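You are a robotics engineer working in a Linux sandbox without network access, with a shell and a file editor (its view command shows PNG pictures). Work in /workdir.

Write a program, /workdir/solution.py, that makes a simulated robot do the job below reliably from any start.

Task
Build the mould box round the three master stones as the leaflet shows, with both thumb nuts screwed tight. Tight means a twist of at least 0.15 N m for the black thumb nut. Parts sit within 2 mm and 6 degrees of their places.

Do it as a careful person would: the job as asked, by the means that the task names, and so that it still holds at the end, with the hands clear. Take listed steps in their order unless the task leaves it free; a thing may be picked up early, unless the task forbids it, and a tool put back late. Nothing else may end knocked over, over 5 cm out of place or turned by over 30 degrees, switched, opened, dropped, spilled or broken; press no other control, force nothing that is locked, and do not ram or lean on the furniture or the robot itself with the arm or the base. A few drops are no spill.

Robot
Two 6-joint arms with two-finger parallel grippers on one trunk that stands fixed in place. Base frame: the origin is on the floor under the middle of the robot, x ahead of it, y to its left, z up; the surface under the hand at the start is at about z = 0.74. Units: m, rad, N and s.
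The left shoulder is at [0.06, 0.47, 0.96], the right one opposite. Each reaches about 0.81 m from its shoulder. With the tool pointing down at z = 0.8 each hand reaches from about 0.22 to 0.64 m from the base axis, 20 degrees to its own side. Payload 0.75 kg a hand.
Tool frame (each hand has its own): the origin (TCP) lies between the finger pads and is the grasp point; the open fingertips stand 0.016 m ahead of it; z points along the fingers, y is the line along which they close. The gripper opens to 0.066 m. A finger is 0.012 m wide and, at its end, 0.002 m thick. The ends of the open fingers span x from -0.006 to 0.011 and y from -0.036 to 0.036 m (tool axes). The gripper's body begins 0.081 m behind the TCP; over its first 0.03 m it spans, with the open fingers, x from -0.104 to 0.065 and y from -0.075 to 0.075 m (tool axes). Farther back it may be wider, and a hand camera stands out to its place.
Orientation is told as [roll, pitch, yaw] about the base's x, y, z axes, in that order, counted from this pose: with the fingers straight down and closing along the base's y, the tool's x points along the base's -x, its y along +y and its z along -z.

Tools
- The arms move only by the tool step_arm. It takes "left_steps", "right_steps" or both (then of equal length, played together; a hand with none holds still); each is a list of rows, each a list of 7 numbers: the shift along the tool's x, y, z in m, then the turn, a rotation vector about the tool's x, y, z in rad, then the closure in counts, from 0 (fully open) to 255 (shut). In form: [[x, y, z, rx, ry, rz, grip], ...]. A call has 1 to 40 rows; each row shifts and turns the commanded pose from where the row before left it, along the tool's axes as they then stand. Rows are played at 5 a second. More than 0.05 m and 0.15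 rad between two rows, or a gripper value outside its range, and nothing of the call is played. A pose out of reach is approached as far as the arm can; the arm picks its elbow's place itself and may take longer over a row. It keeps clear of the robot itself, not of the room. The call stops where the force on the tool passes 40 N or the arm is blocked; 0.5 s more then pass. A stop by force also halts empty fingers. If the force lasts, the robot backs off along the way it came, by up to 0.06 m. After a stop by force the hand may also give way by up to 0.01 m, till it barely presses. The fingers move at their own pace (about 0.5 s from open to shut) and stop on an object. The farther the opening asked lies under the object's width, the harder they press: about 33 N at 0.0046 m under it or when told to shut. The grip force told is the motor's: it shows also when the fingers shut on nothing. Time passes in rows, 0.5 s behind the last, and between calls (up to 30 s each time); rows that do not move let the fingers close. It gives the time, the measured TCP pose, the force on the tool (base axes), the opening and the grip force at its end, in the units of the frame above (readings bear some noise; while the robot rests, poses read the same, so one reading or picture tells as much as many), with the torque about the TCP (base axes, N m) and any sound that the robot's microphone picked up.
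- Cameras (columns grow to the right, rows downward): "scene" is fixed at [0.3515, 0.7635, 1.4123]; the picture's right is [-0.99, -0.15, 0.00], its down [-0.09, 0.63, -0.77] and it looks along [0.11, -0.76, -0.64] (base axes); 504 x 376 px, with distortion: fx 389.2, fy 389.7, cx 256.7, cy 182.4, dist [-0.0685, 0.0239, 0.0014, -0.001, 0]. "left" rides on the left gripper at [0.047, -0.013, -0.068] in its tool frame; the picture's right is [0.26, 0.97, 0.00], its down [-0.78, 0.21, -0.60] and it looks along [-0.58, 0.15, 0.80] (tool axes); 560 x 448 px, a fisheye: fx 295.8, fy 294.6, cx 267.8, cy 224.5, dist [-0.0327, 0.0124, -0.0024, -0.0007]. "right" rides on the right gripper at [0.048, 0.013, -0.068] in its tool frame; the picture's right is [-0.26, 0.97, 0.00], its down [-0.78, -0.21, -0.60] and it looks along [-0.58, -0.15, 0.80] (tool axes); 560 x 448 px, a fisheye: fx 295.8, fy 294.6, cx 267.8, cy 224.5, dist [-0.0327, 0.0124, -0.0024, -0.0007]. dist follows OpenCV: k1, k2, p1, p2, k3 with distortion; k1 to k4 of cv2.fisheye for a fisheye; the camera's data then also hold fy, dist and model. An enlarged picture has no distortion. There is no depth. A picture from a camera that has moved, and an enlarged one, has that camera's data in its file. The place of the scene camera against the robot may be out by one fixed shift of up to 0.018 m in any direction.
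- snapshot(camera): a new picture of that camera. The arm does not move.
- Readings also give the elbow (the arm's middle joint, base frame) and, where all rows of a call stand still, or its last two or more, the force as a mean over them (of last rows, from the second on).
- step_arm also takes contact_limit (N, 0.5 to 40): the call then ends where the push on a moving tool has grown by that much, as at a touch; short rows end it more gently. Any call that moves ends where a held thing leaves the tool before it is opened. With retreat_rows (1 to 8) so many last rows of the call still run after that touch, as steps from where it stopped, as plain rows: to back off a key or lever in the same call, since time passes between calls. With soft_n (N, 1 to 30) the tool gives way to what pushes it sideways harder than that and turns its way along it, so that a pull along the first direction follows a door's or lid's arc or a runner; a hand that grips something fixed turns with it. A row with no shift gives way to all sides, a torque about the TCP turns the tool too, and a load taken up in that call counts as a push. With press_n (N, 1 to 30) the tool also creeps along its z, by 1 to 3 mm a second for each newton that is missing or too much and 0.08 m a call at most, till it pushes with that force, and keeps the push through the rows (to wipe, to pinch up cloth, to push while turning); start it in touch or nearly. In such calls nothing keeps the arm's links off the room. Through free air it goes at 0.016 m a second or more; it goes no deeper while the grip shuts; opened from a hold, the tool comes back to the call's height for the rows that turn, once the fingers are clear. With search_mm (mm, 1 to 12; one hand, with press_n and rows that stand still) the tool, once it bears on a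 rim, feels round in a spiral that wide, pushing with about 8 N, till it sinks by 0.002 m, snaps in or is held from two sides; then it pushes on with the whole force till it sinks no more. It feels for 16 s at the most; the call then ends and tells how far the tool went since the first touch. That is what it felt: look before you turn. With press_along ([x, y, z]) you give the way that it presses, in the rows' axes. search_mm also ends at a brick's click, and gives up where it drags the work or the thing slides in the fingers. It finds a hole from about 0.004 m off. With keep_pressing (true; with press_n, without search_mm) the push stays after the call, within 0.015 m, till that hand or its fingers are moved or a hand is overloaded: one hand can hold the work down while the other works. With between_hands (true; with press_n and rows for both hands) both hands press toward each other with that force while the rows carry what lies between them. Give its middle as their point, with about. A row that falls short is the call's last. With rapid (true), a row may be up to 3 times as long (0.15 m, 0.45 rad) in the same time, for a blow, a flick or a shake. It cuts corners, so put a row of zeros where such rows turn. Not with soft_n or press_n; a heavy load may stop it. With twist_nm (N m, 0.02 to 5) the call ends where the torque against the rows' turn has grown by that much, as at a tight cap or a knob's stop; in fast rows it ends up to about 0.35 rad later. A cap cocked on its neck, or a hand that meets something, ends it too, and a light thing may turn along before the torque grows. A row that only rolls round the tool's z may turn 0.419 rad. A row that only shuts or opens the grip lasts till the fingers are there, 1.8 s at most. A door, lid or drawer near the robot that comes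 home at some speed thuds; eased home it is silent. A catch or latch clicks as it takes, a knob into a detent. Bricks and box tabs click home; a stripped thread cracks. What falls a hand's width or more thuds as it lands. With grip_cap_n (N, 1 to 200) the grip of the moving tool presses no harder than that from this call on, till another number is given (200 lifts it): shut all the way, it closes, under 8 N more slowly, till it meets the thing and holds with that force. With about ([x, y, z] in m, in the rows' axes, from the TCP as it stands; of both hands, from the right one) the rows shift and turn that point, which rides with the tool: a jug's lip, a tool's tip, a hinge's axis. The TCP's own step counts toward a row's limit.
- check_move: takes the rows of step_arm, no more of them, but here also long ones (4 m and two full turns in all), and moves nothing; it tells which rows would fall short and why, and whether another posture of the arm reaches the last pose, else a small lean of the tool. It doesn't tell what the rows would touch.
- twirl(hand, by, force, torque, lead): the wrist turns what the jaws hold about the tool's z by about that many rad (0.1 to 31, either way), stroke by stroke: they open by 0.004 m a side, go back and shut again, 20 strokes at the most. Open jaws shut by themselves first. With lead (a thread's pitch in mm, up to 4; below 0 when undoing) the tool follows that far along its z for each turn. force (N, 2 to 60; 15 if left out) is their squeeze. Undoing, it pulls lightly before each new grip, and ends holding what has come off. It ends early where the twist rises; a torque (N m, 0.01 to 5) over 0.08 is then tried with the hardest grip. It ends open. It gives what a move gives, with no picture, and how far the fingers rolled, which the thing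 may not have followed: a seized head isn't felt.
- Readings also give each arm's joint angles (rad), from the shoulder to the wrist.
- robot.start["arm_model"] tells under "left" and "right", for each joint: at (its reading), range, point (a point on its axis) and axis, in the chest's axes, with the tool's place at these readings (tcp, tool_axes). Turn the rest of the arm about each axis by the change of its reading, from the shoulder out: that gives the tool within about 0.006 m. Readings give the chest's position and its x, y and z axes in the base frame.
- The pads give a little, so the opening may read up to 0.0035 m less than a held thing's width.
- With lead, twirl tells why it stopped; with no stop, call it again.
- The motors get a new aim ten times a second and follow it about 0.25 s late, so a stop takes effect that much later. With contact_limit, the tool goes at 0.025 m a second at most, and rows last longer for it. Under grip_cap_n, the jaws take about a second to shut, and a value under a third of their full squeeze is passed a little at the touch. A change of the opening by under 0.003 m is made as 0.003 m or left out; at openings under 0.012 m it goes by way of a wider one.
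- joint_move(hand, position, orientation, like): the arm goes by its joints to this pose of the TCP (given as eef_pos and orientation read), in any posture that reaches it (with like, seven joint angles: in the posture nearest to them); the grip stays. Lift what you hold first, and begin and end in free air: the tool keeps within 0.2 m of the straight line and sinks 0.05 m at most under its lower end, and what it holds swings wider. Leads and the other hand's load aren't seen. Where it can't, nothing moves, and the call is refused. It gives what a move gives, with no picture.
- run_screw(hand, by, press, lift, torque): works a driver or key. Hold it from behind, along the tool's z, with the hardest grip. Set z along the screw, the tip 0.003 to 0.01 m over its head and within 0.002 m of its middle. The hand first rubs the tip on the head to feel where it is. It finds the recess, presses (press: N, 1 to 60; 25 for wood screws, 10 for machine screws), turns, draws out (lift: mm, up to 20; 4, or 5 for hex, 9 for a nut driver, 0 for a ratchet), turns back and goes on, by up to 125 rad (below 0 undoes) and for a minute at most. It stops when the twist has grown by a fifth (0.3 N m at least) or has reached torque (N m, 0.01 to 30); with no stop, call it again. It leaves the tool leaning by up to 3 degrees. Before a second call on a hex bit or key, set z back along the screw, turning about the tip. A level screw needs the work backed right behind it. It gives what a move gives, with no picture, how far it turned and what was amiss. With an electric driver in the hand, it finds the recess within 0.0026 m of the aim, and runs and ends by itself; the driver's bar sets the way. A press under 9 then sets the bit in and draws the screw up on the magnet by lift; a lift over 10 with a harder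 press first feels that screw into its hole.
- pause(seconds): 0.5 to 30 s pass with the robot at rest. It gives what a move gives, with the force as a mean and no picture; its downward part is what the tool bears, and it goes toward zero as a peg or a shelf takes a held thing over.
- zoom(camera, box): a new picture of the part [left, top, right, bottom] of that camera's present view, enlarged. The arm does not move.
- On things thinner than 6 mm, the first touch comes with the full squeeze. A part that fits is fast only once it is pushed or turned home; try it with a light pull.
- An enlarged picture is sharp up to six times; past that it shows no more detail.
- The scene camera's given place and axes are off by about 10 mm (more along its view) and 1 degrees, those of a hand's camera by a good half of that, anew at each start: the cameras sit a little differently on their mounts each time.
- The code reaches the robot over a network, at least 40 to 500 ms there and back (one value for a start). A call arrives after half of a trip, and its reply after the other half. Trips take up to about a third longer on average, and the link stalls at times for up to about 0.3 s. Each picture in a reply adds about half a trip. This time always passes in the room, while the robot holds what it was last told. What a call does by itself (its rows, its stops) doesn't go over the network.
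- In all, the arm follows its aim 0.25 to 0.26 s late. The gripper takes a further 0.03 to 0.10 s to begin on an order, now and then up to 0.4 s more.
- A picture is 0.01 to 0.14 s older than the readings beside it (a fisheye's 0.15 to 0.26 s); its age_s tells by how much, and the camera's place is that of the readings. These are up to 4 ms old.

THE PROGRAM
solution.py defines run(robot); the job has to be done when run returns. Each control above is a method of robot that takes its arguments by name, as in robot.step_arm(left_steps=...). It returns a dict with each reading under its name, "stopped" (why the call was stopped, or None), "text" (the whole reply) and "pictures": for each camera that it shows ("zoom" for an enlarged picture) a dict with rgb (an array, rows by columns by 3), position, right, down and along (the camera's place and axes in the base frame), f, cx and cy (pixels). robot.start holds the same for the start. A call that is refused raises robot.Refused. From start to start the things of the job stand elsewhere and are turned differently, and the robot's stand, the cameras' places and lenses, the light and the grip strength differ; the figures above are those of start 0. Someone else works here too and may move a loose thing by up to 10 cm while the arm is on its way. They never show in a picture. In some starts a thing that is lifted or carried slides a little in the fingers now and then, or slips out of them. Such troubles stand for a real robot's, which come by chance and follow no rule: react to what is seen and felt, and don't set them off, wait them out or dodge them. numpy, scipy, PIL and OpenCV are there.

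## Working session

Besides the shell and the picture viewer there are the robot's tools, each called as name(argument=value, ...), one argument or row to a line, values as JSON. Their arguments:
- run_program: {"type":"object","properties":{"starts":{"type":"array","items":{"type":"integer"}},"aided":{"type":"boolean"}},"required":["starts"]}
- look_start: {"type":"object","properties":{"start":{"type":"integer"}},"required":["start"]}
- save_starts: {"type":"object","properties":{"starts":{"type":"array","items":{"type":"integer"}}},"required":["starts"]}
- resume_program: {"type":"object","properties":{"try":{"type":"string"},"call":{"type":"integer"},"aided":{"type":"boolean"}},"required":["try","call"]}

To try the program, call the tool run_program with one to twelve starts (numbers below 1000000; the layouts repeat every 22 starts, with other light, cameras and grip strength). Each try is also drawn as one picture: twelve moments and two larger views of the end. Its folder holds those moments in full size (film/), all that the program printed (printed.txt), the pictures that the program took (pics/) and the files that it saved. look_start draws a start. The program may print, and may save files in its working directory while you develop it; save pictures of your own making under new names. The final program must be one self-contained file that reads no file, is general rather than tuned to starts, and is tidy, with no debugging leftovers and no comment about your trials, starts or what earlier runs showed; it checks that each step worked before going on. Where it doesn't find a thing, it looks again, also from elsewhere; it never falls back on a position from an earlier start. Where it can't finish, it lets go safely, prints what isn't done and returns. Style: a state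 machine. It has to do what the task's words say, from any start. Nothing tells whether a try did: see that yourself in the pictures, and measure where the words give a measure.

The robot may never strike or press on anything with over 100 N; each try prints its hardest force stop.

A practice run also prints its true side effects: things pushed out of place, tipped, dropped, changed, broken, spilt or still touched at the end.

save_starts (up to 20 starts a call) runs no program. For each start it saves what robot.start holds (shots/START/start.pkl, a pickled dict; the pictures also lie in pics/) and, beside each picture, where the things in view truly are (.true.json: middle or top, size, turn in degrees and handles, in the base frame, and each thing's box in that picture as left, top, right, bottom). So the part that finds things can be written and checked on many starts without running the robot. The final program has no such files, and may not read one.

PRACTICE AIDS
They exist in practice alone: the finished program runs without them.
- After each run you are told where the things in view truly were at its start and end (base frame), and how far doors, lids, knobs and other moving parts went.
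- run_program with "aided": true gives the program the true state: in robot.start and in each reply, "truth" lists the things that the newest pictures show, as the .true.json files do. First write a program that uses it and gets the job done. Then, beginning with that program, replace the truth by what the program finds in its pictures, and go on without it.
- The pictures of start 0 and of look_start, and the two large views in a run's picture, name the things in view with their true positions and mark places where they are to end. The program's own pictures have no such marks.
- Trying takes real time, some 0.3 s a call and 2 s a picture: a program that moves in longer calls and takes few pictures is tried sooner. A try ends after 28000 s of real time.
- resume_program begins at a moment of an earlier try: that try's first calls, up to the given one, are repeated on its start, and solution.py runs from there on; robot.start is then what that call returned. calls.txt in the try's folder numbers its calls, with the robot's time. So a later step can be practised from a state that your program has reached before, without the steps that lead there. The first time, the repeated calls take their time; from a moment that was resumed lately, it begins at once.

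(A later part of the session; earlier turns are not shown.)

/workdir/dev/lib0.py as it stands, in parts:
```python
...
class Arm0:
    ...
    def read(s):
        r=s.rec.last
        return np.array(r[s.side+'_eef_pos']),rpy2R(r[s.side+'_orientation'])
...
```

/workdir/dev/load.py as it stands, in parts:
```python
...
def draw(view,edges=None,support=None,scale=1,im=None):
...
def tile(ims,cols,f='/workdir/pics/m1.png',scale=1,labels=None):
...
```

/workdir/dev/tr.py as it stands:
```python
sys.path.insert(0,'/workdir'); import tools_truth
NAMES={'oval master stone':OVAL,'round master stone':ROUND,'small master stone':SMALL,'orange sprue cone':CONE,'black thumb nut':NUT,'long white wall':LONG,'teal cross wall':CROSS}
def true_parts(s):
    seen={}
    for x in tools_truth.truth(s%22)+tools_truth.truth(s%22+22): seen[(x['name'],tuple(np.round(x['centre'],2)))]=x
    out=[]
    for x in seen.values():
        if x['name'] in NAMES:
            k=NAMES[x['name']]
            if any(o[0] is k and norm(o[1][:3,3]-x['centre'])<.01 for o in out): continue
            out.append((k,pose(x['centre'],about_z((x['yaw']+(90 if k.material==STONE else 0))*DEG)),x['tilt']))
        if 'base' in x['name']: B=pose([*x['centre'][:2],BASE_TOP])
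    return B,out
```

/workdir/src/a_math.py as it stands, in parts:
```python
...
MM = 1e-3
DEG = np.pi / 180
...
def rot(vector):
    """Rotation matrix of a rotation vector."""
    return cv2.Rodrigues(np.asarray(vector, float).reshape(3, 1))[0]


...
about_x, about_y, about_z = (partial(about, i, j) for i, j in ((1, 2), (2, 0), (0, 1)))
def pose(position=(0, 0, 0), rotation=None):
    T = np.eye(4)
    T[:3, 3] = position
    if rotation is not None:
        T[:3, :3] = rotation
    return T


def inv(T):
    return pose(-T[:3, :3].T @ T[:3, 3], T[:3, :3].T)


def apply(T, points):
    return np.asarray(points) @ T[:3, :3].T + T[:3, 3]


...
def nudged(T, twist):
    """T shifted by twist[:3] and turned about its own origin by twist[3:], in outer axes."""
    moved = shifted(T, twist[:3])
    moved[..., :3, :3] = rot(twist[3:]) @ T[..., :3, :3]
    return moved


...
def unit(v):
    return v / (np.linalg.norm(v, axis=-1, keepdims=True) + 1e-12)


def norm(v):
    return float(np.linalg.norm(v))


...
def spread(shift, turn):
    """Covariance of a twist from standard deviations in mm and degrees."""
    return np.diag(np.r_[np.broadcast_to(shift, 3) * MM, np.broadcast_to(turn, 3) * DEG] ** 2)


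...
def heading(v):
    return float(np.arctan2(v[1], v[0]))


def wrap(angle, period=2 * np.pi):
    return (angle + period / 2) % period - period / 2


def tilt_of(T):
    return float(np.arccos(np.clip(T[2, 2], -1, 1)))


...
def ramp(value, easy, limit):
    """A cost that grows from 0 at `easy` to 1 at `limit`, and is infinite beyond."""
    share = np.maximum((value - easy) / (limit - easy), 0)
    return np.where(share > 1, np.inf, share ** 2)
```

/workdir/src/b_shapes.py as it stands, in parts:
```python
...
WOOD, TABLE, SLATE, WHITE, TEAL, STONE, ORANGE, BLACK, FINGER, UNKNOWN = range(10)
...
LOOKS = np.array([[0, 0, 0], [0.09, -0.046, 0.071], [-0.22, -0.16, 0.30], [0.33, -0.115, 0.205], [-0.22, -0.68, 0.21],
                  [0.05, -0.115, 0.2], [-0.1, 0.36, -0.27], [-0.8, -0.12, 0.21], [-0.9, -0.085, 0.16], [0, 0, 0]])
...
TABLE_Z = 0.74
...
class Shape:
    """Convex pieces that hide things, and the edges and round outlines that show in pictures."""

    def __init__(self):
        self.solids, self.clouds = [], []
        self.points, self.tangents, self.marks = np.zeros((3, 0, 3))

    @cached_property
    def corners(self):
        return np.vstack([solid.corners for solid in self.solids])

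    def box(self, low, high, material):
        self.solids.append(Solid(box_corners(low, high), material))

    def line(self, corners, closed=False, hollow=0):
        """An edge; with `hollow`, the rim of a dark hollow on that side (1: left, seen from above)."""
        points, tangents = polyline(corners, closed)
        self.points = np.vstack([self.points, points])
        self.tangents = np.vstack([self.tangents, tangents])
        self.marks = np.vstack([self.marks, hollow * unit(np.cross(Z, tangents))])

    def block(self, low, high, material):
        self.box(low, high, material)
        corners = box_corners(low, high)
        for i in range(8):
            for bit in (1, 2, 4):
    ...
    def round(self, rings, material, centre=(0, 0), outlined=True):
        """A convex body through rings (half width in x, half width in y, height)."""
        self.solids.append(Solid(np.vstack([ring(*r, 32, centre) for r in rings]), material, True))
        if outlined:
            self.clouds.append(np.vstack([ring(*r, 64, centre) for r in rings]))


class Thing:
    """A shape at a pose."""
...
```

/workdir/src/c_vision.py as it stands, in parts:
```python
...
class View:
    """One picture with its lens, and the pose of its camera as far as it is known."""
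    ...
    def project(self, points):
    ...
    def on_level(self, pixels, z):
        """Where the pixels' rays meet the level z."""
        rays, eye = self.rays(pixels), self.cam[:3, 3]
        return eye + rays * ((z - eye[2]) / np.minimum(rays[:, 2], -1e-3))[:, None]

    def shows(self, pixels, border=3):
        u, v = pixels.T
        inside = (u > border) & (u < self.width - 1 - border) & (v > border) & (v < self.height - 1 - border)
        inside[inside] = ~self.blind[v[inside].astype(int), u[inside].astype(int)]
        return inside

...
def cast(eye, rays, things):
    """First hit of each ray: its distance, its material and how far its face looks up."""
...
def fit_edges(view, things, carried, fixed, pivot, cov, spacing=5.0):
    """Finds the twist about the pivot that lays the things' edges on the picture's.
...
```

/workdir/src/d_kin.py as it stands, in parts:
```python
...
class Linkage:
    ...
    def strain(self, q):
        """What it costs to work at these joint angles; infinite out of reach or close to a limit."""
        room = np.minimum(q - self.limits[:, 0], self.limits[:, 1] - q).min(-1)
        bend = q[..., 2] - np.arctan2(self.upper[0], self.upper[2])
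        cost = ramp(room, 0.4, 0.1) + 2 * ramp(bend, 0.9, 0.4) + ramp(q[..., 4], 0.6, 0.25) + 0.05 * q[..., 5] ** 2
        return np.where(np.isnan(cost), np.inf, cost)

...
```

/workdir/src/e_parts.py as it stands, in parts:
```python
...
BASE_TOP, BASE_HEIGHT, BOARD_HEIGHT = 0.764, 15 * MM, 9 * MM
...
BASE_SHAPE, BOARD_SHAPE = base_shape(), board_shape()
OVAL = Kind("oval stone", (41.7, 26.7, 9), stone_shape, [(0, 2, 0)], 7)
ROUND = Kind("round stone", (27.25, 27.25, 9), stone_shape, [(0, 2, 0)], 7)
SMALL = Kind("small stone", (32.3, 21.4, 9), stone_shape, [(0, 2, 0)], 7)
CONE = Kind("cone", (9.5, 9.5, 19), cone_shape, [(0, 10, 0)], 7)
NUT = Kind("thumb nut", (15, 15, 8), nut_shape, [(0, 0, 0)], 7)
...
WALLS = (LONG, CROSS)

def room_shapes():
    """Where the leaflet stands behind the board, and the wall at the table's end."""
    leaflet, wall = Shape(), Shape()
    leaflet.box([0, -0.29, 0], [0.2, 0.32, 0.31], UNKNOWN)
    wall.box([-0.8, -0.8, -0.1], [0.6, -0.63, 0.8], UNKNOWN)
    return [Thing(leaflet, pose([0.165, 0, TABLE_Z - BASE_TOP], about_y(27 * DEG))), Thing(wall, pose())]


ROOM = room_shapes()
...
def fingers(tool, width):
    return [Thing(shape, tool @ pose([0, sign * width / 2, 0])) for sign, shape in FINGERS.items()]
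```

```bash
cd /workdir; python3 - <<'E'
s=open('src/d_kin.py').read()
s=s.replace("ramp(room, 0.4, 0.1)","2 * ramp(room, 0.15, 0.035)")
open('src/d_kin.py','w').write(s)
s=open('src/b_shapes.py').read()
s=s.replace('''    def box(self, low, high, material):''','''    @cached_property
    def filling(self):
        """Points that fill the shape."""
        low, high = self.corners.min(0), self.corners.max(0)
        pitch = max(2.5 * MM, (high - low).max() / 30)
        grid = np.stack(np.meshgrid(*[np.linspace(a, b, int((b - a) / pitch) + 2) for a, b in zip(low, high)]), -1)
        grid = grid.reshape(-1, 3)
        inside = np.any([(grid @ s.normals.T <= s.levels + 0.2 * MM).all(1) for s in self.solids], 0)
        return np.vstack([grid[inside], self.corners[::2]])

    def box(self, low, high, material):''')
open('src/b_shapes.py','w').write(s)
s=open('src/e_parts.py').read()
s=s.replace('''def room_shapes():''','''def attitudes(kind):
    """The ways in which a part of this kind comes to rest on a flat top."""
    def headings(R, step, period=360):
        return [about_z(angle * DEG) @ R for angle in range(0, period, step)]

    if kind is CONE:
        return [np.eye(3), about_y(np.pi)] + headings(about_y(79 * DEG), 24)
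    if kind is NUT:
        return [np.eye(3)] + headings(about_y(90 * DEG), 30, 180)
    if kind in WALLS:
        return headings(about_x(90 * DEG), 6) + headings(np.eye(3), 6, 180)
    return headings(np.eye(3), 180 if kind.round else 18, 180)


def room_shapes():''')
open('src/e_parts.py','w').write(s)
E
cat >> src/h_find.py <<'E'


WORK_LOW, WORK_HIGH = np.array([-0.228, -0.6]), np.array([0.18, 0.6])
# For each material: how far its hues scatter, and the least and most brightness that it shows.
SCATTER = {WOOD: (0.035, -1.3, 0.5), TABLE: (0.035, -1.2, 0.6), SLATE: (0.025, -1.3, 0.2), WHITE: (0.03, -0.7, 0.6),
           TEAL: (0.15, -1.5, 0.2), STONE: (0.03, -0.7, 0.35), ORANGE: (0.11, -1.5, 0.5), BLACK: (0.035, -2.5, -0.25)}
WARMING = np.array([0.055, -0.085])


class Colours:
    """A picture held against what the known things should look like, on a grid of every second pixel."""

    def __init__(self, view, scene, board, limbs):
        self.view, self.eye = view, view.cam[:3, 3]
        u, v = np.meshgrid(np.arange(0, view.width, 2), np.arange(0, view.height, 2))
        pixels = np.c_[u.ravel(), v.ravel()].astype(float)
        rays = view.rays(pixels)
        depth, material, upward = cast(self.eye, rays, scene)
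        ground = apply(inv(board), view.on_level(pixels, TABLE_Z + 0.01))[:, :2]
        hidden = (material >= FINGER) | ~view.shows(pixels)
        hidden |= (material == TABLE) & ((ground < WORK_LOW) | (ground > WORK_HIGH)).any(1)
        for ball in limbs:
            offset = ball[:3] - self.eye
            hidden |= offset @ offset - np.maximum(rays @ offset, 0) ** 2 < (ball[3] + 0.02) ** 2
        self.depth, self.material, hidden = (a.reshape(u.shape) for a in (depth, material, hidden))
        self.hidden = cv2.dilate(hidden.astype(np.uint8), np.ones((5, 5), np.uint8)) > 0
        tones = view.tones[v, u]
        plain = ~self.hidden & (self.material <= SLATE) & (upward.reshape(u.shape) > 0.9)
        self.tones = tones - (np.median((tones - LOOKS[self.material])[plain], 0) if plain.any() else 0)
        self.misfits = {material: self.misfit(material) for material in SCATTER}
        self.unexplained = np.full(u.shape, 9.0)
        for material, misfit in self.misfits.items():
            due = np.isin(self.material, (WOOD, TABLE) if material <= TABLE else material).astype(np.uint8)
            near = cv2.dilate(due, np.ones((5, 5), np.uint8)) > 0
            self.unexplained[near] = np.minimum(self.unexplained, misfit)[near]

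    def misfit(self, material):
        """How unlike the material each pixel is; shaded faces are tinted by the wood round them."""
        scatter, darkest, brightest = SCATTER[material]
        hue, brightness = self.tones[..., 1:] - LOOKS[material, 1:], self.tones[..., 0]
        shade = np.clip(LOOKS[material, 0] - brightness, 0, 1) * (2 if material == BLACK else 1) + 0.2
        hue = hue - np.clip(hue @ WARMING / (WARMING @ WARMING), 0, shade)[..., None] * WARMING
        glare = brightness - np.clip(brightness, darkest, brightest)
        return np.sqrt((hue ** 2).sum(-1) / scatter ** 2 + (glare / 0.15) ** 2)

    def evidence(self, material):
        """From -1 where a pixel shows the known things to 1 where it shows this material in their stead."""
        gain = np.minimum(self.unexplained, 3.5) - np.minimum(self.misfits[material], 3.5)
        return np.where(self.hidden, 0, np.clip(gain / 1.5, -1, 1)).astype(np.float32)

    def silhouette(self, shape, T):
        """The cells that a thing would cover, and those of them that nothing hides."""
        mask = np.zeros(self.depth.shape, np.uint8)
        for solid in shape.solids:
            cells = np.clip(self.view.project(apply(T, solid.corners)), -2000, 2000) * 8
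            cv2.fillConvexPoly(mask, cv2.convexHull(cells.astype(np.int32)), 1, shift=4)
        reach = norm(T[:3, 3] - self.eye) - np.abs(shape.corners).max()
        return mask, (mask > 0) & ~self.hidden & (self.depth > reach)

    def backing(self, kind, T):
        """Mean evidence for a part at this pose, and the share of it that is in view."""
        mask, shown = self.silhouette(kind.shape, T)
        if not shown.any():
            return 0.0, 0.0
        framed = self.view.shows(self.view.project(apply(T, kind.shape.corners))).mean()
        return float(self.evidence(kind.material)[shown].mean()), framed * shown.sum() / mask.sum()


TIPS = np.array([np.eye(3)] + [rot(about_z(way * DEG) @ Y * tip * DEG) for way in range(0, 360, 45) for tip in range(5, 41, 4)])


def resting_poses(kind, R, place, slabs):
    """A part laid level on the slabs at a place, and tipped over their edge if that brings it lower."""
    points = kind.shape.filling @ R.T
    points = points[points[:, 2] < points[:, 2].min() + 6 * MM]

    def heights(tips):
        tipped = points @ np.swapaxes(tips, 1, 2)
        floor = np.full(tipped.shape[:2], TABLE_Z)
        for slab in slabs:
            solid = slab.shape.solids[0]
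            over = (np.abs(apply(inv(slab.T), tipped + [*place, 0]) - solid.middle) < solid.half)[..., :2].all(-1)
            floor[over] = slab.T[2, 3] + solid.middle[2] + solid.half[2]
        return (floor - tipped[..., 2]).max(1), np.ptp(floor)

    (level,), step = heights(TIPS[:1])
    poses = [pose([*place, level], R)]
    if step and not (kind is CONE and R[2, 2] > 0.9):
        height = heights(TIPS)[0]
        if height.min() < level - 0.3 * MM:
            poses.append(pose([*place, height.min()], TIPS[height.argmin()] @ R))
    return poses


def guess_part(colours, evidence, kind, cell, slabs):
    """The resting pose near a cell whose silhouette gathers most evidence, and that evidence."""
    view, best = colours.view, (0.0, None)
    for R in attitudes(kind):
        T = pose(view.on_level(2 * cell, BASE_TOP)[0], R)
        for last in (False, False, True):
            found = []
            for T in resting_poses(kind, R, T[:2, 3], slabs):
                mask, shown = colours.silhouette(kind.shape, T)
                x, y, w, h = cv2.boundingRect(mask)
                if not w:
                    continue
                r = 1 if last else max(w, h) // 2 + 2
                padded = np.pad(evidence, r)[y:y + h + 2 * r, x:x + w + 2 * r]
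                sums = cv2.matchTemplate(padded, mask[y:y + h, x:x + w].astype(np.float32), cv2.TM_CCORR)
                _, total, _, shift = cv2.minMaxLoc(sums)
                pixel = view.project(T[:3, 3]) + 2 * (np.array(shift) - r)
                found.append((total, pose(view.on_level(pixel, T[2, 3])[0], T[:3, :3])))
            total, T = max(found, key=lambda f: f[0], default=(0.0, None))
            if total <= 0.75 * best[0]:
                break
        else:
            best = max(best, (total, T), key=lambda f: f[0])
    return best


def find_parts(colours, kinds, scene, slabs):
    """The loose parts of these kinds that the picture shows, each as its kind, its pose and how sure that is."""
    view, found = colours.view, []
    evidence = {kind.material: colours.evidence(kind.material) for kind in kinds}
    strongest = np.max(list(evidence.values()), 0)
    blobs = cv2.morphologyEx((strongest > 0.6).astype(np.uint8), cv2.MORPH_OPEN, np.ones((2, 2), np.uint8))
    cell_area = (2 * colours.depth / view.focal[0]) ** 2
    for _ in range(10):
        count, labels, _, cells = cv2.connectedComponentsWithStats(blobs)
        areas = np.bincount(labels.ravel(), cell_area.ravel())[1:]
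        if count < 2 or areas.max() < 110 * MM ** 2:
            break
        blob = labels == areas.argmax() + 1
        core = np.array(cv2.minMaxLoc(cv2.distanceTransform(blob.astype(np.uint8), cv2.DIST_L2, 3))[3], float)
        guesses = [(*guess_part(colours, evidence[kind.material], kind, core, slabs), kind) for kind in kinds
                   if evidence[kind.material][blob].mean() > 0.2 and areas.max() > 0.8 * kind.half[0] * kind.half[2]]
        _, T, kind = max(guesses, key=lambda g: g[0], default=(0, None, None))
        if T is not None:
            level = min(abs(wrap(tilt_of(T) - tilt_of(R))) for R in attitudes(kind)) < 1 * DEG
            cov = spread((2.5, 2.5, 1.5), (0.7, 0.7, 8) if level else (5, 5, 8))
            fit = fit_edges(view, [Thing(kind.shape, T)], [], scene, T[:3, 3], cov, spacing=2.5)
            T = nudged(T, fit.twist)
            backing, share = colours.backing(kind, T)
            if backing > 0.3 and share > 0.5 and fit.score > 0.3:
                found.append((kind, T, backing * share * fit.score * np.sqrt(fit.count)))
                blob = cv2.dilate(colours.silhouette(kind.shape, T)[0], np.ones((5, 5), np.uint8)) > 0
                for own in evidence.values():
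                    own[blob] = np.minimum(own[blob], 0)
        blobs[blob] = 0
    return found
E
cat > dev/d1.py <<'E'
exec(open('/workdir/dev/load.py').read()); exec(open('/workdir/dev/tr.py').read())
S=pickle.load(open('/workdir/dev/s1.pkl','rb'))
sel=eval(sys.argv[1]); ims=[]; lab=[]; errs={}; nmiss=nfalse=nok=0; t0=time.time()
for s,side,cam,tool,b in [S[i] for i in sel]:
    st=pickle.load(open(f'/workdir/shots/{s}/start.pkl','rb')); v=View(st['pictures'][side],cam)
    B,P=true_parts(s)
    slabs=[Thing(BOARD_SHAPE,B),Thing(BASE_SHAPE,B)]
    sc=slabs+[Thing(k.shape,T) for k,T,t in P if k in WALLS]+fingers(tool,.066)+[Thing(t.shape,B@t.T) for t in ROOM]
    C=Colours(v,sc,B,[]); F=find_parts(C,[OVAL,ROUND,SMALL,CONE,NUT],sc,slabs); bad=[]
    im=draw(v)[:340]
    for k,T,qual in F:
        m=min([(norm(T[:3,3]-p[1][:3,3]),i) for i,p in enumerate(P) if p[0] is k])
        p=P[m[1]]
        if m[0]>.012: bad.append(f'false {k.name} {qual:.1f}'); nfalse+=1
        else:
            nok+=1; e=np.r_[(T[:3,3]-p[1][:3,3])*1e3,tilt_of(T)/DEG-p[2],0 if k.round else wrap(heading(T[:,0])-heading(p[1][:,0]),np.pi)/DEG,qual]; errs.setdefault(k.name,[]).append(e)
            if abs(e[3])>10 or abs(e[4])>8: bad.append(f'{k.name} {e.round(0)}')
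        c,_=cv2.findContours(cv2.resize(C.silhouette(k.shape,T)[0],None,fx=2,fy=2),cv2.RETR_LIST,cv2.CHAIN_APPROX_NONE); cv2.drawContours(im,c,-1,(0,255,0) if m[0]<.012 else (255,0,0),1)
    for k,T,t in P:
        if k in WALLS or any(f[0] is k and norm(f[1][:3,3]-T[:3,3])<.012 for f in F): continue
        bk,sh=C.backing(k,T)
        if sh>.8: bad.append(f'miss {k.name} {bk:.2f} {sh:.2f} tilt {t}'); nmiss+=1; cv2.circle(im,tuple(v.project(T[:3,3]).astype(int)),20,(255,0,255),1)
    if bad:
        print(s,side,bad)
        ev=np.stack([C.evidence(m) for m in(ORANGE,STONE,BLACK)],-1)
        ims+=[im,cv2.resize((ev*127+128).astype(np.uint8),None,fx=2,fy=2,interpolation=0)[:340]]; lab+=[f'{s}{side}','']
print('ok',nok,'miss',nmiss,'false',nfalse,'time',(time.time()-t0)/len(sel))
for k,e in errs.items(): print(k,len(e),np.mean(e,0).round(1),np.std(e,0).round(1),np.min(e,0)[-1].round(1))
if ims: tile(ims[:20],4,labels=lab,scale=.85)
E
python3 dev/d1.py "range(0,38)"
```

```text
0 left ['thumb nut [-3.  2.  6. 90.  0.  1.]', 'cone [  3.   5.  -0. 180.   0.   2.]', 'miss thumb nut -0.23 1.00 tilt 33']
0 right ['false cone 1.3', 'false cone 0.9']
1 left ['thumb nut [-1. -2.  7. 90.  0.  1.]', 'cone [  6.   5.  -0. 180.   0.   1.]', 'miss thumb nut 0.09 0.95 tilt 0']
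1 right ['false small stone 2.2', 'false cone 1.0', 'miss cone 0.53 0.82 tilt 0', 'miss oval stone 0.51 1.00 tilt 12']
2 left ['thumb nut [ 1. -4.  6. 90.  0.  1.]']
3 left ['false small stone 1.2', 'miss thumb nut 0.50 1.00 tilt 0', 'miss round stone 0.52 1.00 tilt 0']
3 right ['thumb nut [-3. -2.  7. 90.  0.  1.]', 'false cone 1.2', 'cone [ 1.  6. -5. 73.  0.  1.]', 'miss thumb nut -0.20 1.00 tilt 0', 'miss cone 0.63 0.92 tilt 0', 'miss oval stone 0.60 1.00 tilt 0']
4 left ['thumb nut [-3. -2.  7. 90.  0.  1.]', 'thumb nut [-7. -2.  8. 90.  0.  1.]']
5 left ['thumb nut [-3. -2.  6. 90.  0.  1.]', 'false cone 1.7', 'cone [  4.  -4.  -0. 180.   0.   2.]', 'false cone 1.3', 'miss thumb nut -0.18 0.84 tilt 0', 'miss cone 0.48 1.00 tilt 0', 'miss oval stone 0.62 1.00 tilt 0']
5 right ['false oval stone 0.8', 'miss round stone 0.66 0.81 tilt 0']
6 left ['small stone [ -1.  -0.   1. -17.  -0.   3.]', 'thumb nut [-2.  2.  7. 90.  0.  1.]', 'miss thumb nut -0.75 0.80 tilt 25', 'miss cone -0.04 0.98 tilt 80']
6 right ['thumb nut [-2. -5.  6. 90.  0.  1.]', 'miss oval stone 0.58 0.89 tilt 0']
7 left ['thumb nut [-1.  0.  1. 41.  0.  1.]', 'false cone 0.5', 'miss thumb nut 0.29 1.00 tilt 0', 'miss cone 0.19 1.00 tilt 0']
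7 right ['thumb nut [-1. -3.  8. 53.  0.  1.]', 'thumb nut [-2. -2.  7. 90.  0.  1.]', 'miss cone 0.56 0.91 tilt 0']
8 left ['thumb nut [-2.  1.  7. 90.  0.  1.]', 'miss thumb nut 0.00 1.00 tilt 0']
8 right ['thumb nut [-1. -4.  7. 90.  0.  1.]']
9 left ['thumb nut [-5. -2.  7. 90.  0.  1.]', 'cone [-1. -1.  4. 16.  0.  2.]']
10 left ['miss thumb nut 0.30 1.00 tilt 0', 'miss thumb nut 0.06 0.97 tilt 0']
10 right ['miss round stone 0.45 1.00 tilt 19']
11 left ['thumb nut [-2. -0.  7. 90.  0.  1.]', 'cone [  4.   4.  -0. 180.   0.   2.]', 'miss thumb nut 0.31 1.00 tilt 0']
11 right ['false cone 1.0', 'miss cone 0.19 1.00 tilt 0', 'miss round stone 0.56 1.00 tilt 0']
12 left ['thumb nut [-1.  1.  1. 69.  0.  2.]', 'cone [ -1.  -3.   9. 180.   0.   1.]', 'miss oval stone 0.61 1.00 tilt 0']
13 left ['small stone [ -0.   1.   2. -16.  -4.   1.]', 'thumb nut [-1. -2.  7. 90.  0.  1.]', 'false cone 2.1', 'thumb nut [-2. -2.  6. 90.  0.  1.]', 'miss cone 0.69 1.00 tilt 80']
13 right ['miss round stone 0.21 0.81 tilt 21']
14 left ['thumb nut [-3. -2.  7. 90.  0.  1.]']
14 right ['false cone 0.6', 'miss thumb nut 0.04 1.00 tilt 0']
15 left ['thumb nut [-0. -3.  7. 90.  0.  1.]', 'thumb nut [ 1.  2.  1. 17.  0.  1.]']
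15 right ['false cone 1.4', 'miss thumb nut 0.16 0.86 tilt 0']
16 right ['thumb nut [-2.  1.  5. 58.  0.  1.]', 'miss thumb nut -0.02 1.00 tilt 0', 'miss round stone 0.60 1.00 tilt 0']
17 left ['thumb nut [-2.  1.  0. 62.  0.  1.]', 'false cone 0.9', 'miss round stone 0.62 0.98 tilt 0']
17 right ['thumb nut [ 0.  5. -1. 55.  0.  0.]']
18 right ['false cone 2.2', 'miss cone 0.52 1.00 tilt 0']
19 left ['thumb nut [-2. -1.  7. 90.  0.  1.]', 'miss cone -0.16 0.81 tilt 80', 'miss small stone 0.43 0.91 tilt 0']
19 right ['false cone 2.2', 'miss cone 0.44 1.00 tilt 0']
ok 116 miss 38 false 17 time 1.1062610965026052
small stone 24 [-0.2  0.1 -0.4 -1.8 -0.2  2.9] [1.2 0.8 0.8 4.6 2.6 0.7] 1.1
thumb nut 26 [-1.8 -1.   5.5 79.4  0.   1. ] [ 1.6  2.2  2.6 19.3  0.   0.3] 0.5
cone 42 [ 0.8  1.5  0.2 23.6  0.   2.5] [ 1.6  1.9  1.7 58.6  0.   0.7] 1.1
round stone 12 [-0.7 -0.6 -0.2  0.   0.   3.5] [0.3 0.7 0.2 0.  0.  0.4] 2.7
oval stone 12 [-0.5 -0.5 -0.1  0.  -0.6  3.9] [0.7 0.7 0.5 0.  1.9 0.9] 2.0
```

View /workdir/pics/m1.png

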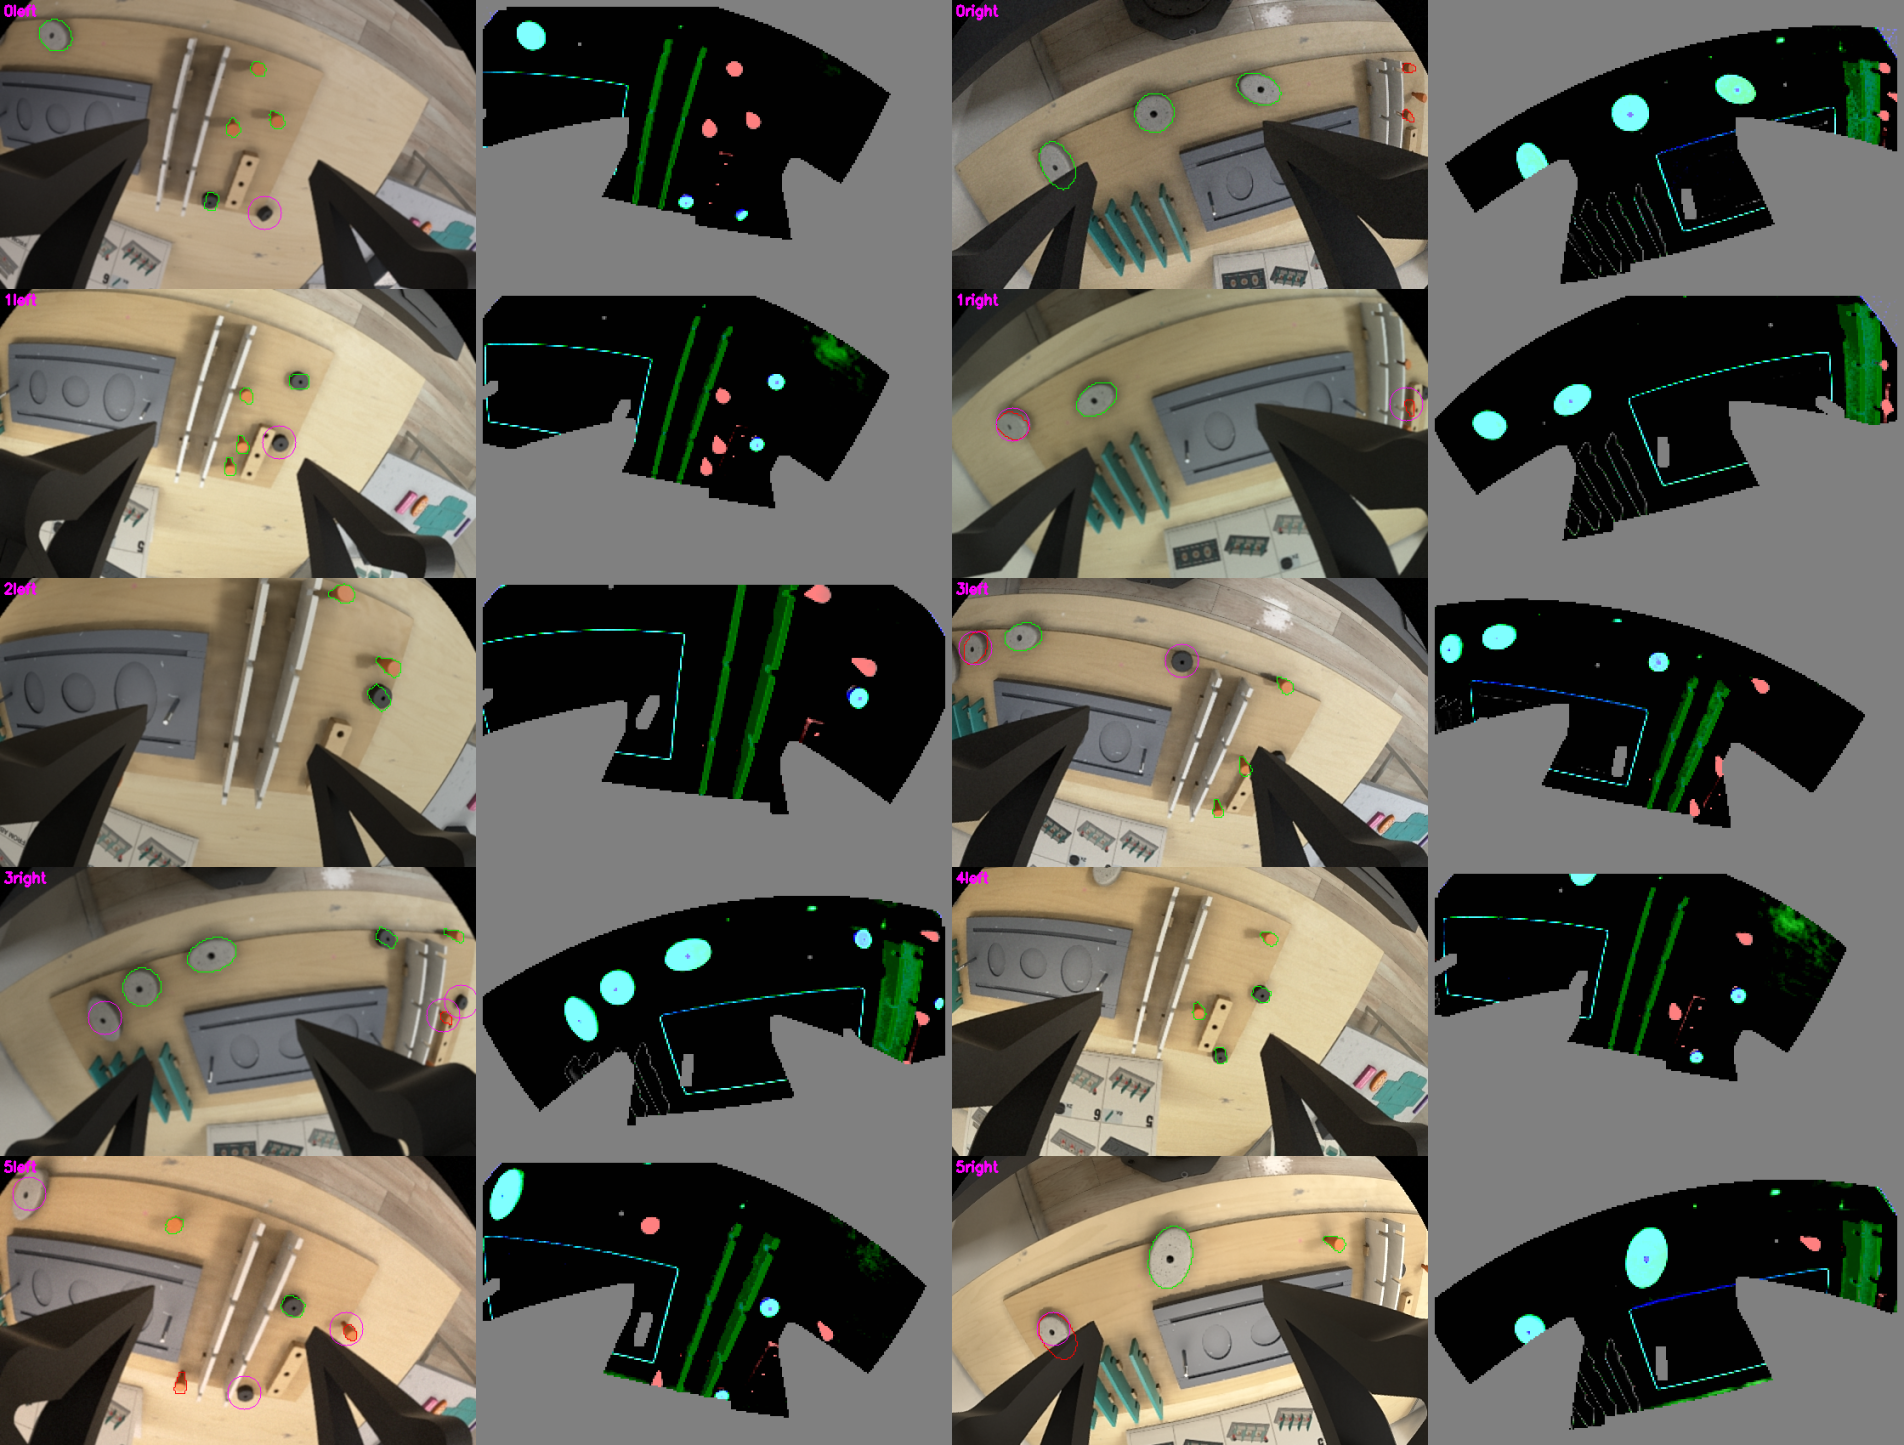

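```bash
cd /workdir; python3 - <<'E'
s=open('src/h_find.py').read()
a=s.index('WORK_LOW, WORK_HIGH'); 
s=s[:a]+'''WORK_LOW, WORK_HIGH = np.array([-0.228, -0.6]), np.array([0.18, 0.6])
# For each material: how far its hues scatter, and the least and most brightness that it shows.
SCATTER = {WOOD: (0.035, -1.2, 0.5), TABLE: (0.035, -0.7, 0.6), SLATE: (0.025, -1.3, 0.2), WHITE: (0.03, -0.7, 0.6),
           TEAL: (0.15, -1.5, 0.2), STONE: (0.03, -0.7, 0.35), ORANGE: (0.11, -1.5, 0.5), BLACK: (0.04, -2.5, -0.25)}
WARMING = np.array([0.055, -0.085], np.float32)


def widened(mask, size):
    return cv2.dilate(mask.astype(np.uint8), np.ones((size, size), np.uint8)) > 0


class Colours:
    """A picture held against what the known things should look like."""

    def __init__(self, view, scene, board, limbs):
        self.view, self.eye = view, view.cam[:3, 3]
        u, v = np.meshgrid(np.arange(0.5, view.width, 2), np.arange(0.5, view.height, 2))
        pixels = np.c_[u.ravel(), v.ravel()]
        rays = view.rays(pixels)
        depth, material, upward = cast(self.eye, rays, scene)
        ground = apply(inv(board), view.on_level(pixels, TABLE_Z + 0.01))[:, :2]
        hidden = (material >= FINGER) | ~view.shows(pixels)
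        hidden |= (material == TABLE) & ((ground < WORK_LOW) | (ground > WORK_HIGH)).any(1)
        for ball in limbs:
            offset = ball[:3] - self.eye
            hidden |= offset @ offset - np.maximum(rays @ offset, 0) ** 2 < (ball[3] + 0.02) ** 2
        self.depth, material, upward, hidden = (a.reshape(u.shape).repeat(2, 0).repeat(2, 1)[:view.height, :view.width]
                                                for a in (depth, material, upward, hidden))
        self.hidden = widened(hidden, 7)
        plain = ~self.hidden & (material <= SLATE) & (upward > 0.9)
        balance = np.median(view.tones[plain] - LOOKS[material[plain]], 0) if plain.any() else 0
        self.tones = (view.tones - balance).astype(np.float32)
        misfits = {each: self.misfit(each) for each in SCATTER}
        unexplained = np.full(hidden.shape, 3.5, np.float32)
        for each, misfit in misfits.items():
            near = widened(material <= TABLE if each <= TABLE else material == each, 7)
            unexplained[near] = np.minimum(unexplained, misfit)[near]
        # From -1 where a pixel shows the known things to 1 where it shows that material in their stead.
        self.evidence = {each: np.clip((unexplained - misfit) / 1.5, -1, 1) * ~self.hidden for each, misfit in misfits.items()}

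    def misfit(self, material):
        """How unlike the material each pixel is; shaded faces are tinted by the wood round them."""
        scatter, darkest, brightest = SCATTER[material]
        look = LOOKS[material].astype(np.float32)
        hue, brightness = self.tones[..., 1:] - look[1:], self.tones[..., 0]
        shade = np.clip(look[0] - brightness, 0, 1) * (3 if material == BLACK else 1) + 0.2
        hue = hue - np.clip(hue @ WARMING / (WARMING @ WARMING), 0, shade)[..., None] * WARMING
        glare = brightness - np.clip(brightness, darkest, brightest)
        return np.minimum(np.sqrt((hue ** 2).sum(-1) / scatter ** 2 + (glare / 0.15) ** 2), 3.5)

    def silhouette(self, shape, T):
        """The pixels that a thing would cover."""
        mask = np.zeros(self.depth.shape, np.uint8)
        for solid in shape.solids:
            pixels = np.clip(self.view.project(apply(T, solid.corners)), -2000, 2000)
            pixels -= 0.5 * unit(pixels - pixels.mean(0))
            cv2.fillConvexPoly(mask, cv2.convexHull((pixels * 16).astype(np.int32)), 1, shift=4)
        return mask

    def backing(self, kind, T):
        """Evidence for a part at this pose: its sum, its mean, and the share of the part that is in view."""
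        mask = self.silhouette(kind.shape, T) > 0
        shown = mask & ~self.hidden & (self.depth > norm(T[:3, 3] - self.eye) - 0.5 * kind.half.max())
        if not shown.any():
            return 0.0, 0.0, 0.0
        framed = self.view.shows(self.view.project(apply(T, kind.shape.corners))).mean()
        total = float(self.evidence[kind.material][shown].sum())
        return total, total / shown.sum(), framed * shown.sum() / mask.sum()


'''+s[s.index('TIPS = '):s.index('def guess_part')]+'''def guess_poses(colours, evidence, kind, pixel, slabs):
    """Resting poses of a part near a pixel, each with the evidence that its silhouette gathers."""
    view, guesses = colours.view, []

    def slide(T, share):
        mask = colours.silhouette(kind.shape, T)
        x, y, w, h = cv2.boundingRect(mask)
        if not w:
            return 0.0, T
        r = int(share * max(w, h)) + 2
        window = cv2.getRectSubPix(evidence, (w + 2 * r, h + 2 * r), (x + (w - 1) / 2, y + (h - 1) / 2))
        _, total, _, shift = cv2.minMaxLoc(cv2.matchTemplate(window, mask[y:y + h, x:x + w].astype(np.float32), cv2.TM_CCORR))
        return total, pose(view.on_level(view.project(T[:3, 3]) + shift - r, T[2, 3])[0], T[:3, :3])

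    middle = view.on_level(pixel, BASE_TOP - 5 * MM)[0]
    rough = [(*slide(pose(middle, R), 0.5), R, odds) for R, odds in attitudes(kind)]
    for _, T, R, odds in sorted(rough, key=lambda guess: -guess[0] * guess[3])[:5]:
        for T in resting_poses(kind, R, T[:2, 3], slabs):
            total, T = slide(T, 0.2)
            guesses.append((total * odds, odds, kind, T, norm(T[:3, :3] - R) > 1e-6))
    return guesses


def find_parts(colours, kinds, scene, slabs):
    """The loose parts of these kinds that the picture shows, each as its kind, its pose and how sure that is."""
    view, found = colours.view, []
    evidence = {kind.material: colours.evidence[kind.material].copy() for kind in kinds}
    blobs = (np.max(list(evidence.values()), 0) > 0.6).astype(np.uint8)
    blobs = cv2.morphologyEx(blobs, cv2.MORPH_OPEN, np.ones((5, 5), np.uint8))
    pixel_area = (colours.depth / view.focal[0]) ** 2 * (colours.depth < 0.5)
    for _ in range(10):
        count, labels = cv2.connectedComponents(blobs)
        areas = np.bincount(labels.ravel(), pixel_area.ravel())[1:]
        if count < 2 or areas.max() < 120 * MM ** 2:
            break
        blob = labels == areas.argmax() + 1
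        core = np.array(cv2.minMaxLoc(cv2.distanceTransform(blob.astype(np.uint8), cv2.DIST_L2, 3))[3], float)
        guesses = [guess for kind in kinds
                   if evidence[kind.material][blob].mean() > 0.2 and areas.max() > 0.8 * kind.half[0] * kind.half[2]
                   for guess in guess_poses(colours, evidence[kind.material], kind, core, slabs)]
        guesses.sort(key=lambda guess: -guess[0])
        best = 0.0, None
        for total, odds, kind, T, tipped in guesses[:5]:
            if total > 0.8 * guesses[0][0]:
                cov = spread((2, 2, 1.5), (5, 5, 8) if tipped else (0.7, 0.7, 8))
                fit = fit_edges(view, [Thing(kind.shape, T)], [], scene, T[:3, 3], cov, spacing=2.5)
                T = nudged(T, fit.twist)
                total, mean, share = colours.backing(kind, T)
                merit = total * odds * (0.3 + fit.score) * (0.5 + share)
                if mean > 0.35 and share > 0.6 and fit.score > 0.25 and merit > best[0]:
                    best = merit, (kind, T, mean * share ** 3 * fit.score * np.sqrt(fit.count))
        if best[1]:
            found.append(best[1])
            covered = widened(colours.silhouette(best[1][0].shape, best[1][1]), 9)
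            blob = covered if (covered & blob).any() else blob
            for own in evidence.values():
                own[covered] = np.minimum(own[covered], 0)
        blobs[blob] = 0
    return found
'''
open('src/h_find.py','w').write(s)
s=open('src/e_parts.py').read()
a=s.index('def attitudes'); b=s.index('def room_shapes')
s=s[:a]+'''def attitudes(kind):
    """The ways in which a part of this kind comes to rest on a flat top, each with its odds."""
    def headings(R, step, period, odds):
        return [(about_z(angle * DEG) @ R, odds) for angle in range(0, period, step)]

    if kind is CONE:
        return [(np.eye(3), 1), (about_y(np.pi), 0.8)] + headings(about_y(79 * DEG), 20, 360, 0.92)
    if kind is NUT:
        return [(np.eye(3), 1)] + headings(about_y(90 * DEG), 30, 180, 0.75)
    if kind in WALLS:
        return headings(about_x(90 * DEG), 6, 360, 1) + headings(np.eye(3), 6, 180, 1)
    return headings(np.eye(3), 180 if kind.round else 18, 180, 1)


'''+s[b:]
open('src/e_parts.py','w').write(s)
s=open('dev/d1.py').read()
s=s.replace("cv2.resize(C.silhouette(k.shape,T)[0],None,fx=2,fy=2)","C.silhouette(k.shape,T)").replace("bk,sh=C","_,bk,sh=C").replace("C.evidence(m)","C.evidence[m]").replace("cv2.resize((ev*127+128).astype(np.uint8),None,fx=2,fy=2,interpolation=0)","(ev*127+128).astype(np.uint8)").replace("if sh>.8:","if sh>.8 and norm(T[:3,3]-cam[:3,3])<.47:")
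open('dev/d1.py','w').write(s)
E
python3 dev/d1.py "range(0,78)"
```

```text
5 left ['thumb nut [ 5.  2. -1. 30.  0.  1.]']
9 left ['cone [-1.  0.  3. 15.  0.  4.]']
13 left ['cone [-1. -0.  3. 16.  0.  4.]', 'miss cone 0.37 0.80 tilt 97']
13 right ['miss round stone 0.41 0.82 tilt 21']
17 left ['thumb nut [ -1.   2.  -2. -12.   0.   3.]']
19 left ['miss cone 0.01 0.91 tilt 80']
27 left ['false round stone 2.2']
28 left ['small stone [ -2.   0.   0. -17.  -8.   2.]']
35 left ['small stone [  1.   1.   2. -16. -13.   1.]', 'cone [-1.  2.  3. 15.  0.  4.]']
35 right ['cone [ -0.  -1.   5. -18.   0.   4.]']
39 right ['false small stone 0.6']
41 left ['cone [ -1.  -0.   3. -12.   0.   4.]']
ok 256 miss 3 false 2 time 0.5153951003001287
small stone 45 [-0.5  0.1 -0.3 -1.2 -0.5  3.7] [0.4 0.6 0.4 3.5 3.2 1. ] 0.6
thumb nut 63 [-0.1  0.8 -0.5 -0.4  0.   2.8] [0.9 1.  0.5 4.5 0.  0.9] 0.6
cone 83 [0.1 0.9 0.2 0.2 0.  3.6] [0.8 1.  0.9 3.8 0.  0.7] 1.2
oval stone 34 [-0.5 -0.6 -0.2 -0.1  0.3  4.4] [0.5 0.7 0.4 0.4 1.2 1.3] 1.0
round stone 31 [-0.6 -0.5 -0.3 -0.2  0.   4.1] [0.4 0.6 0.3 0.7 0.  0.6] 2.8
```

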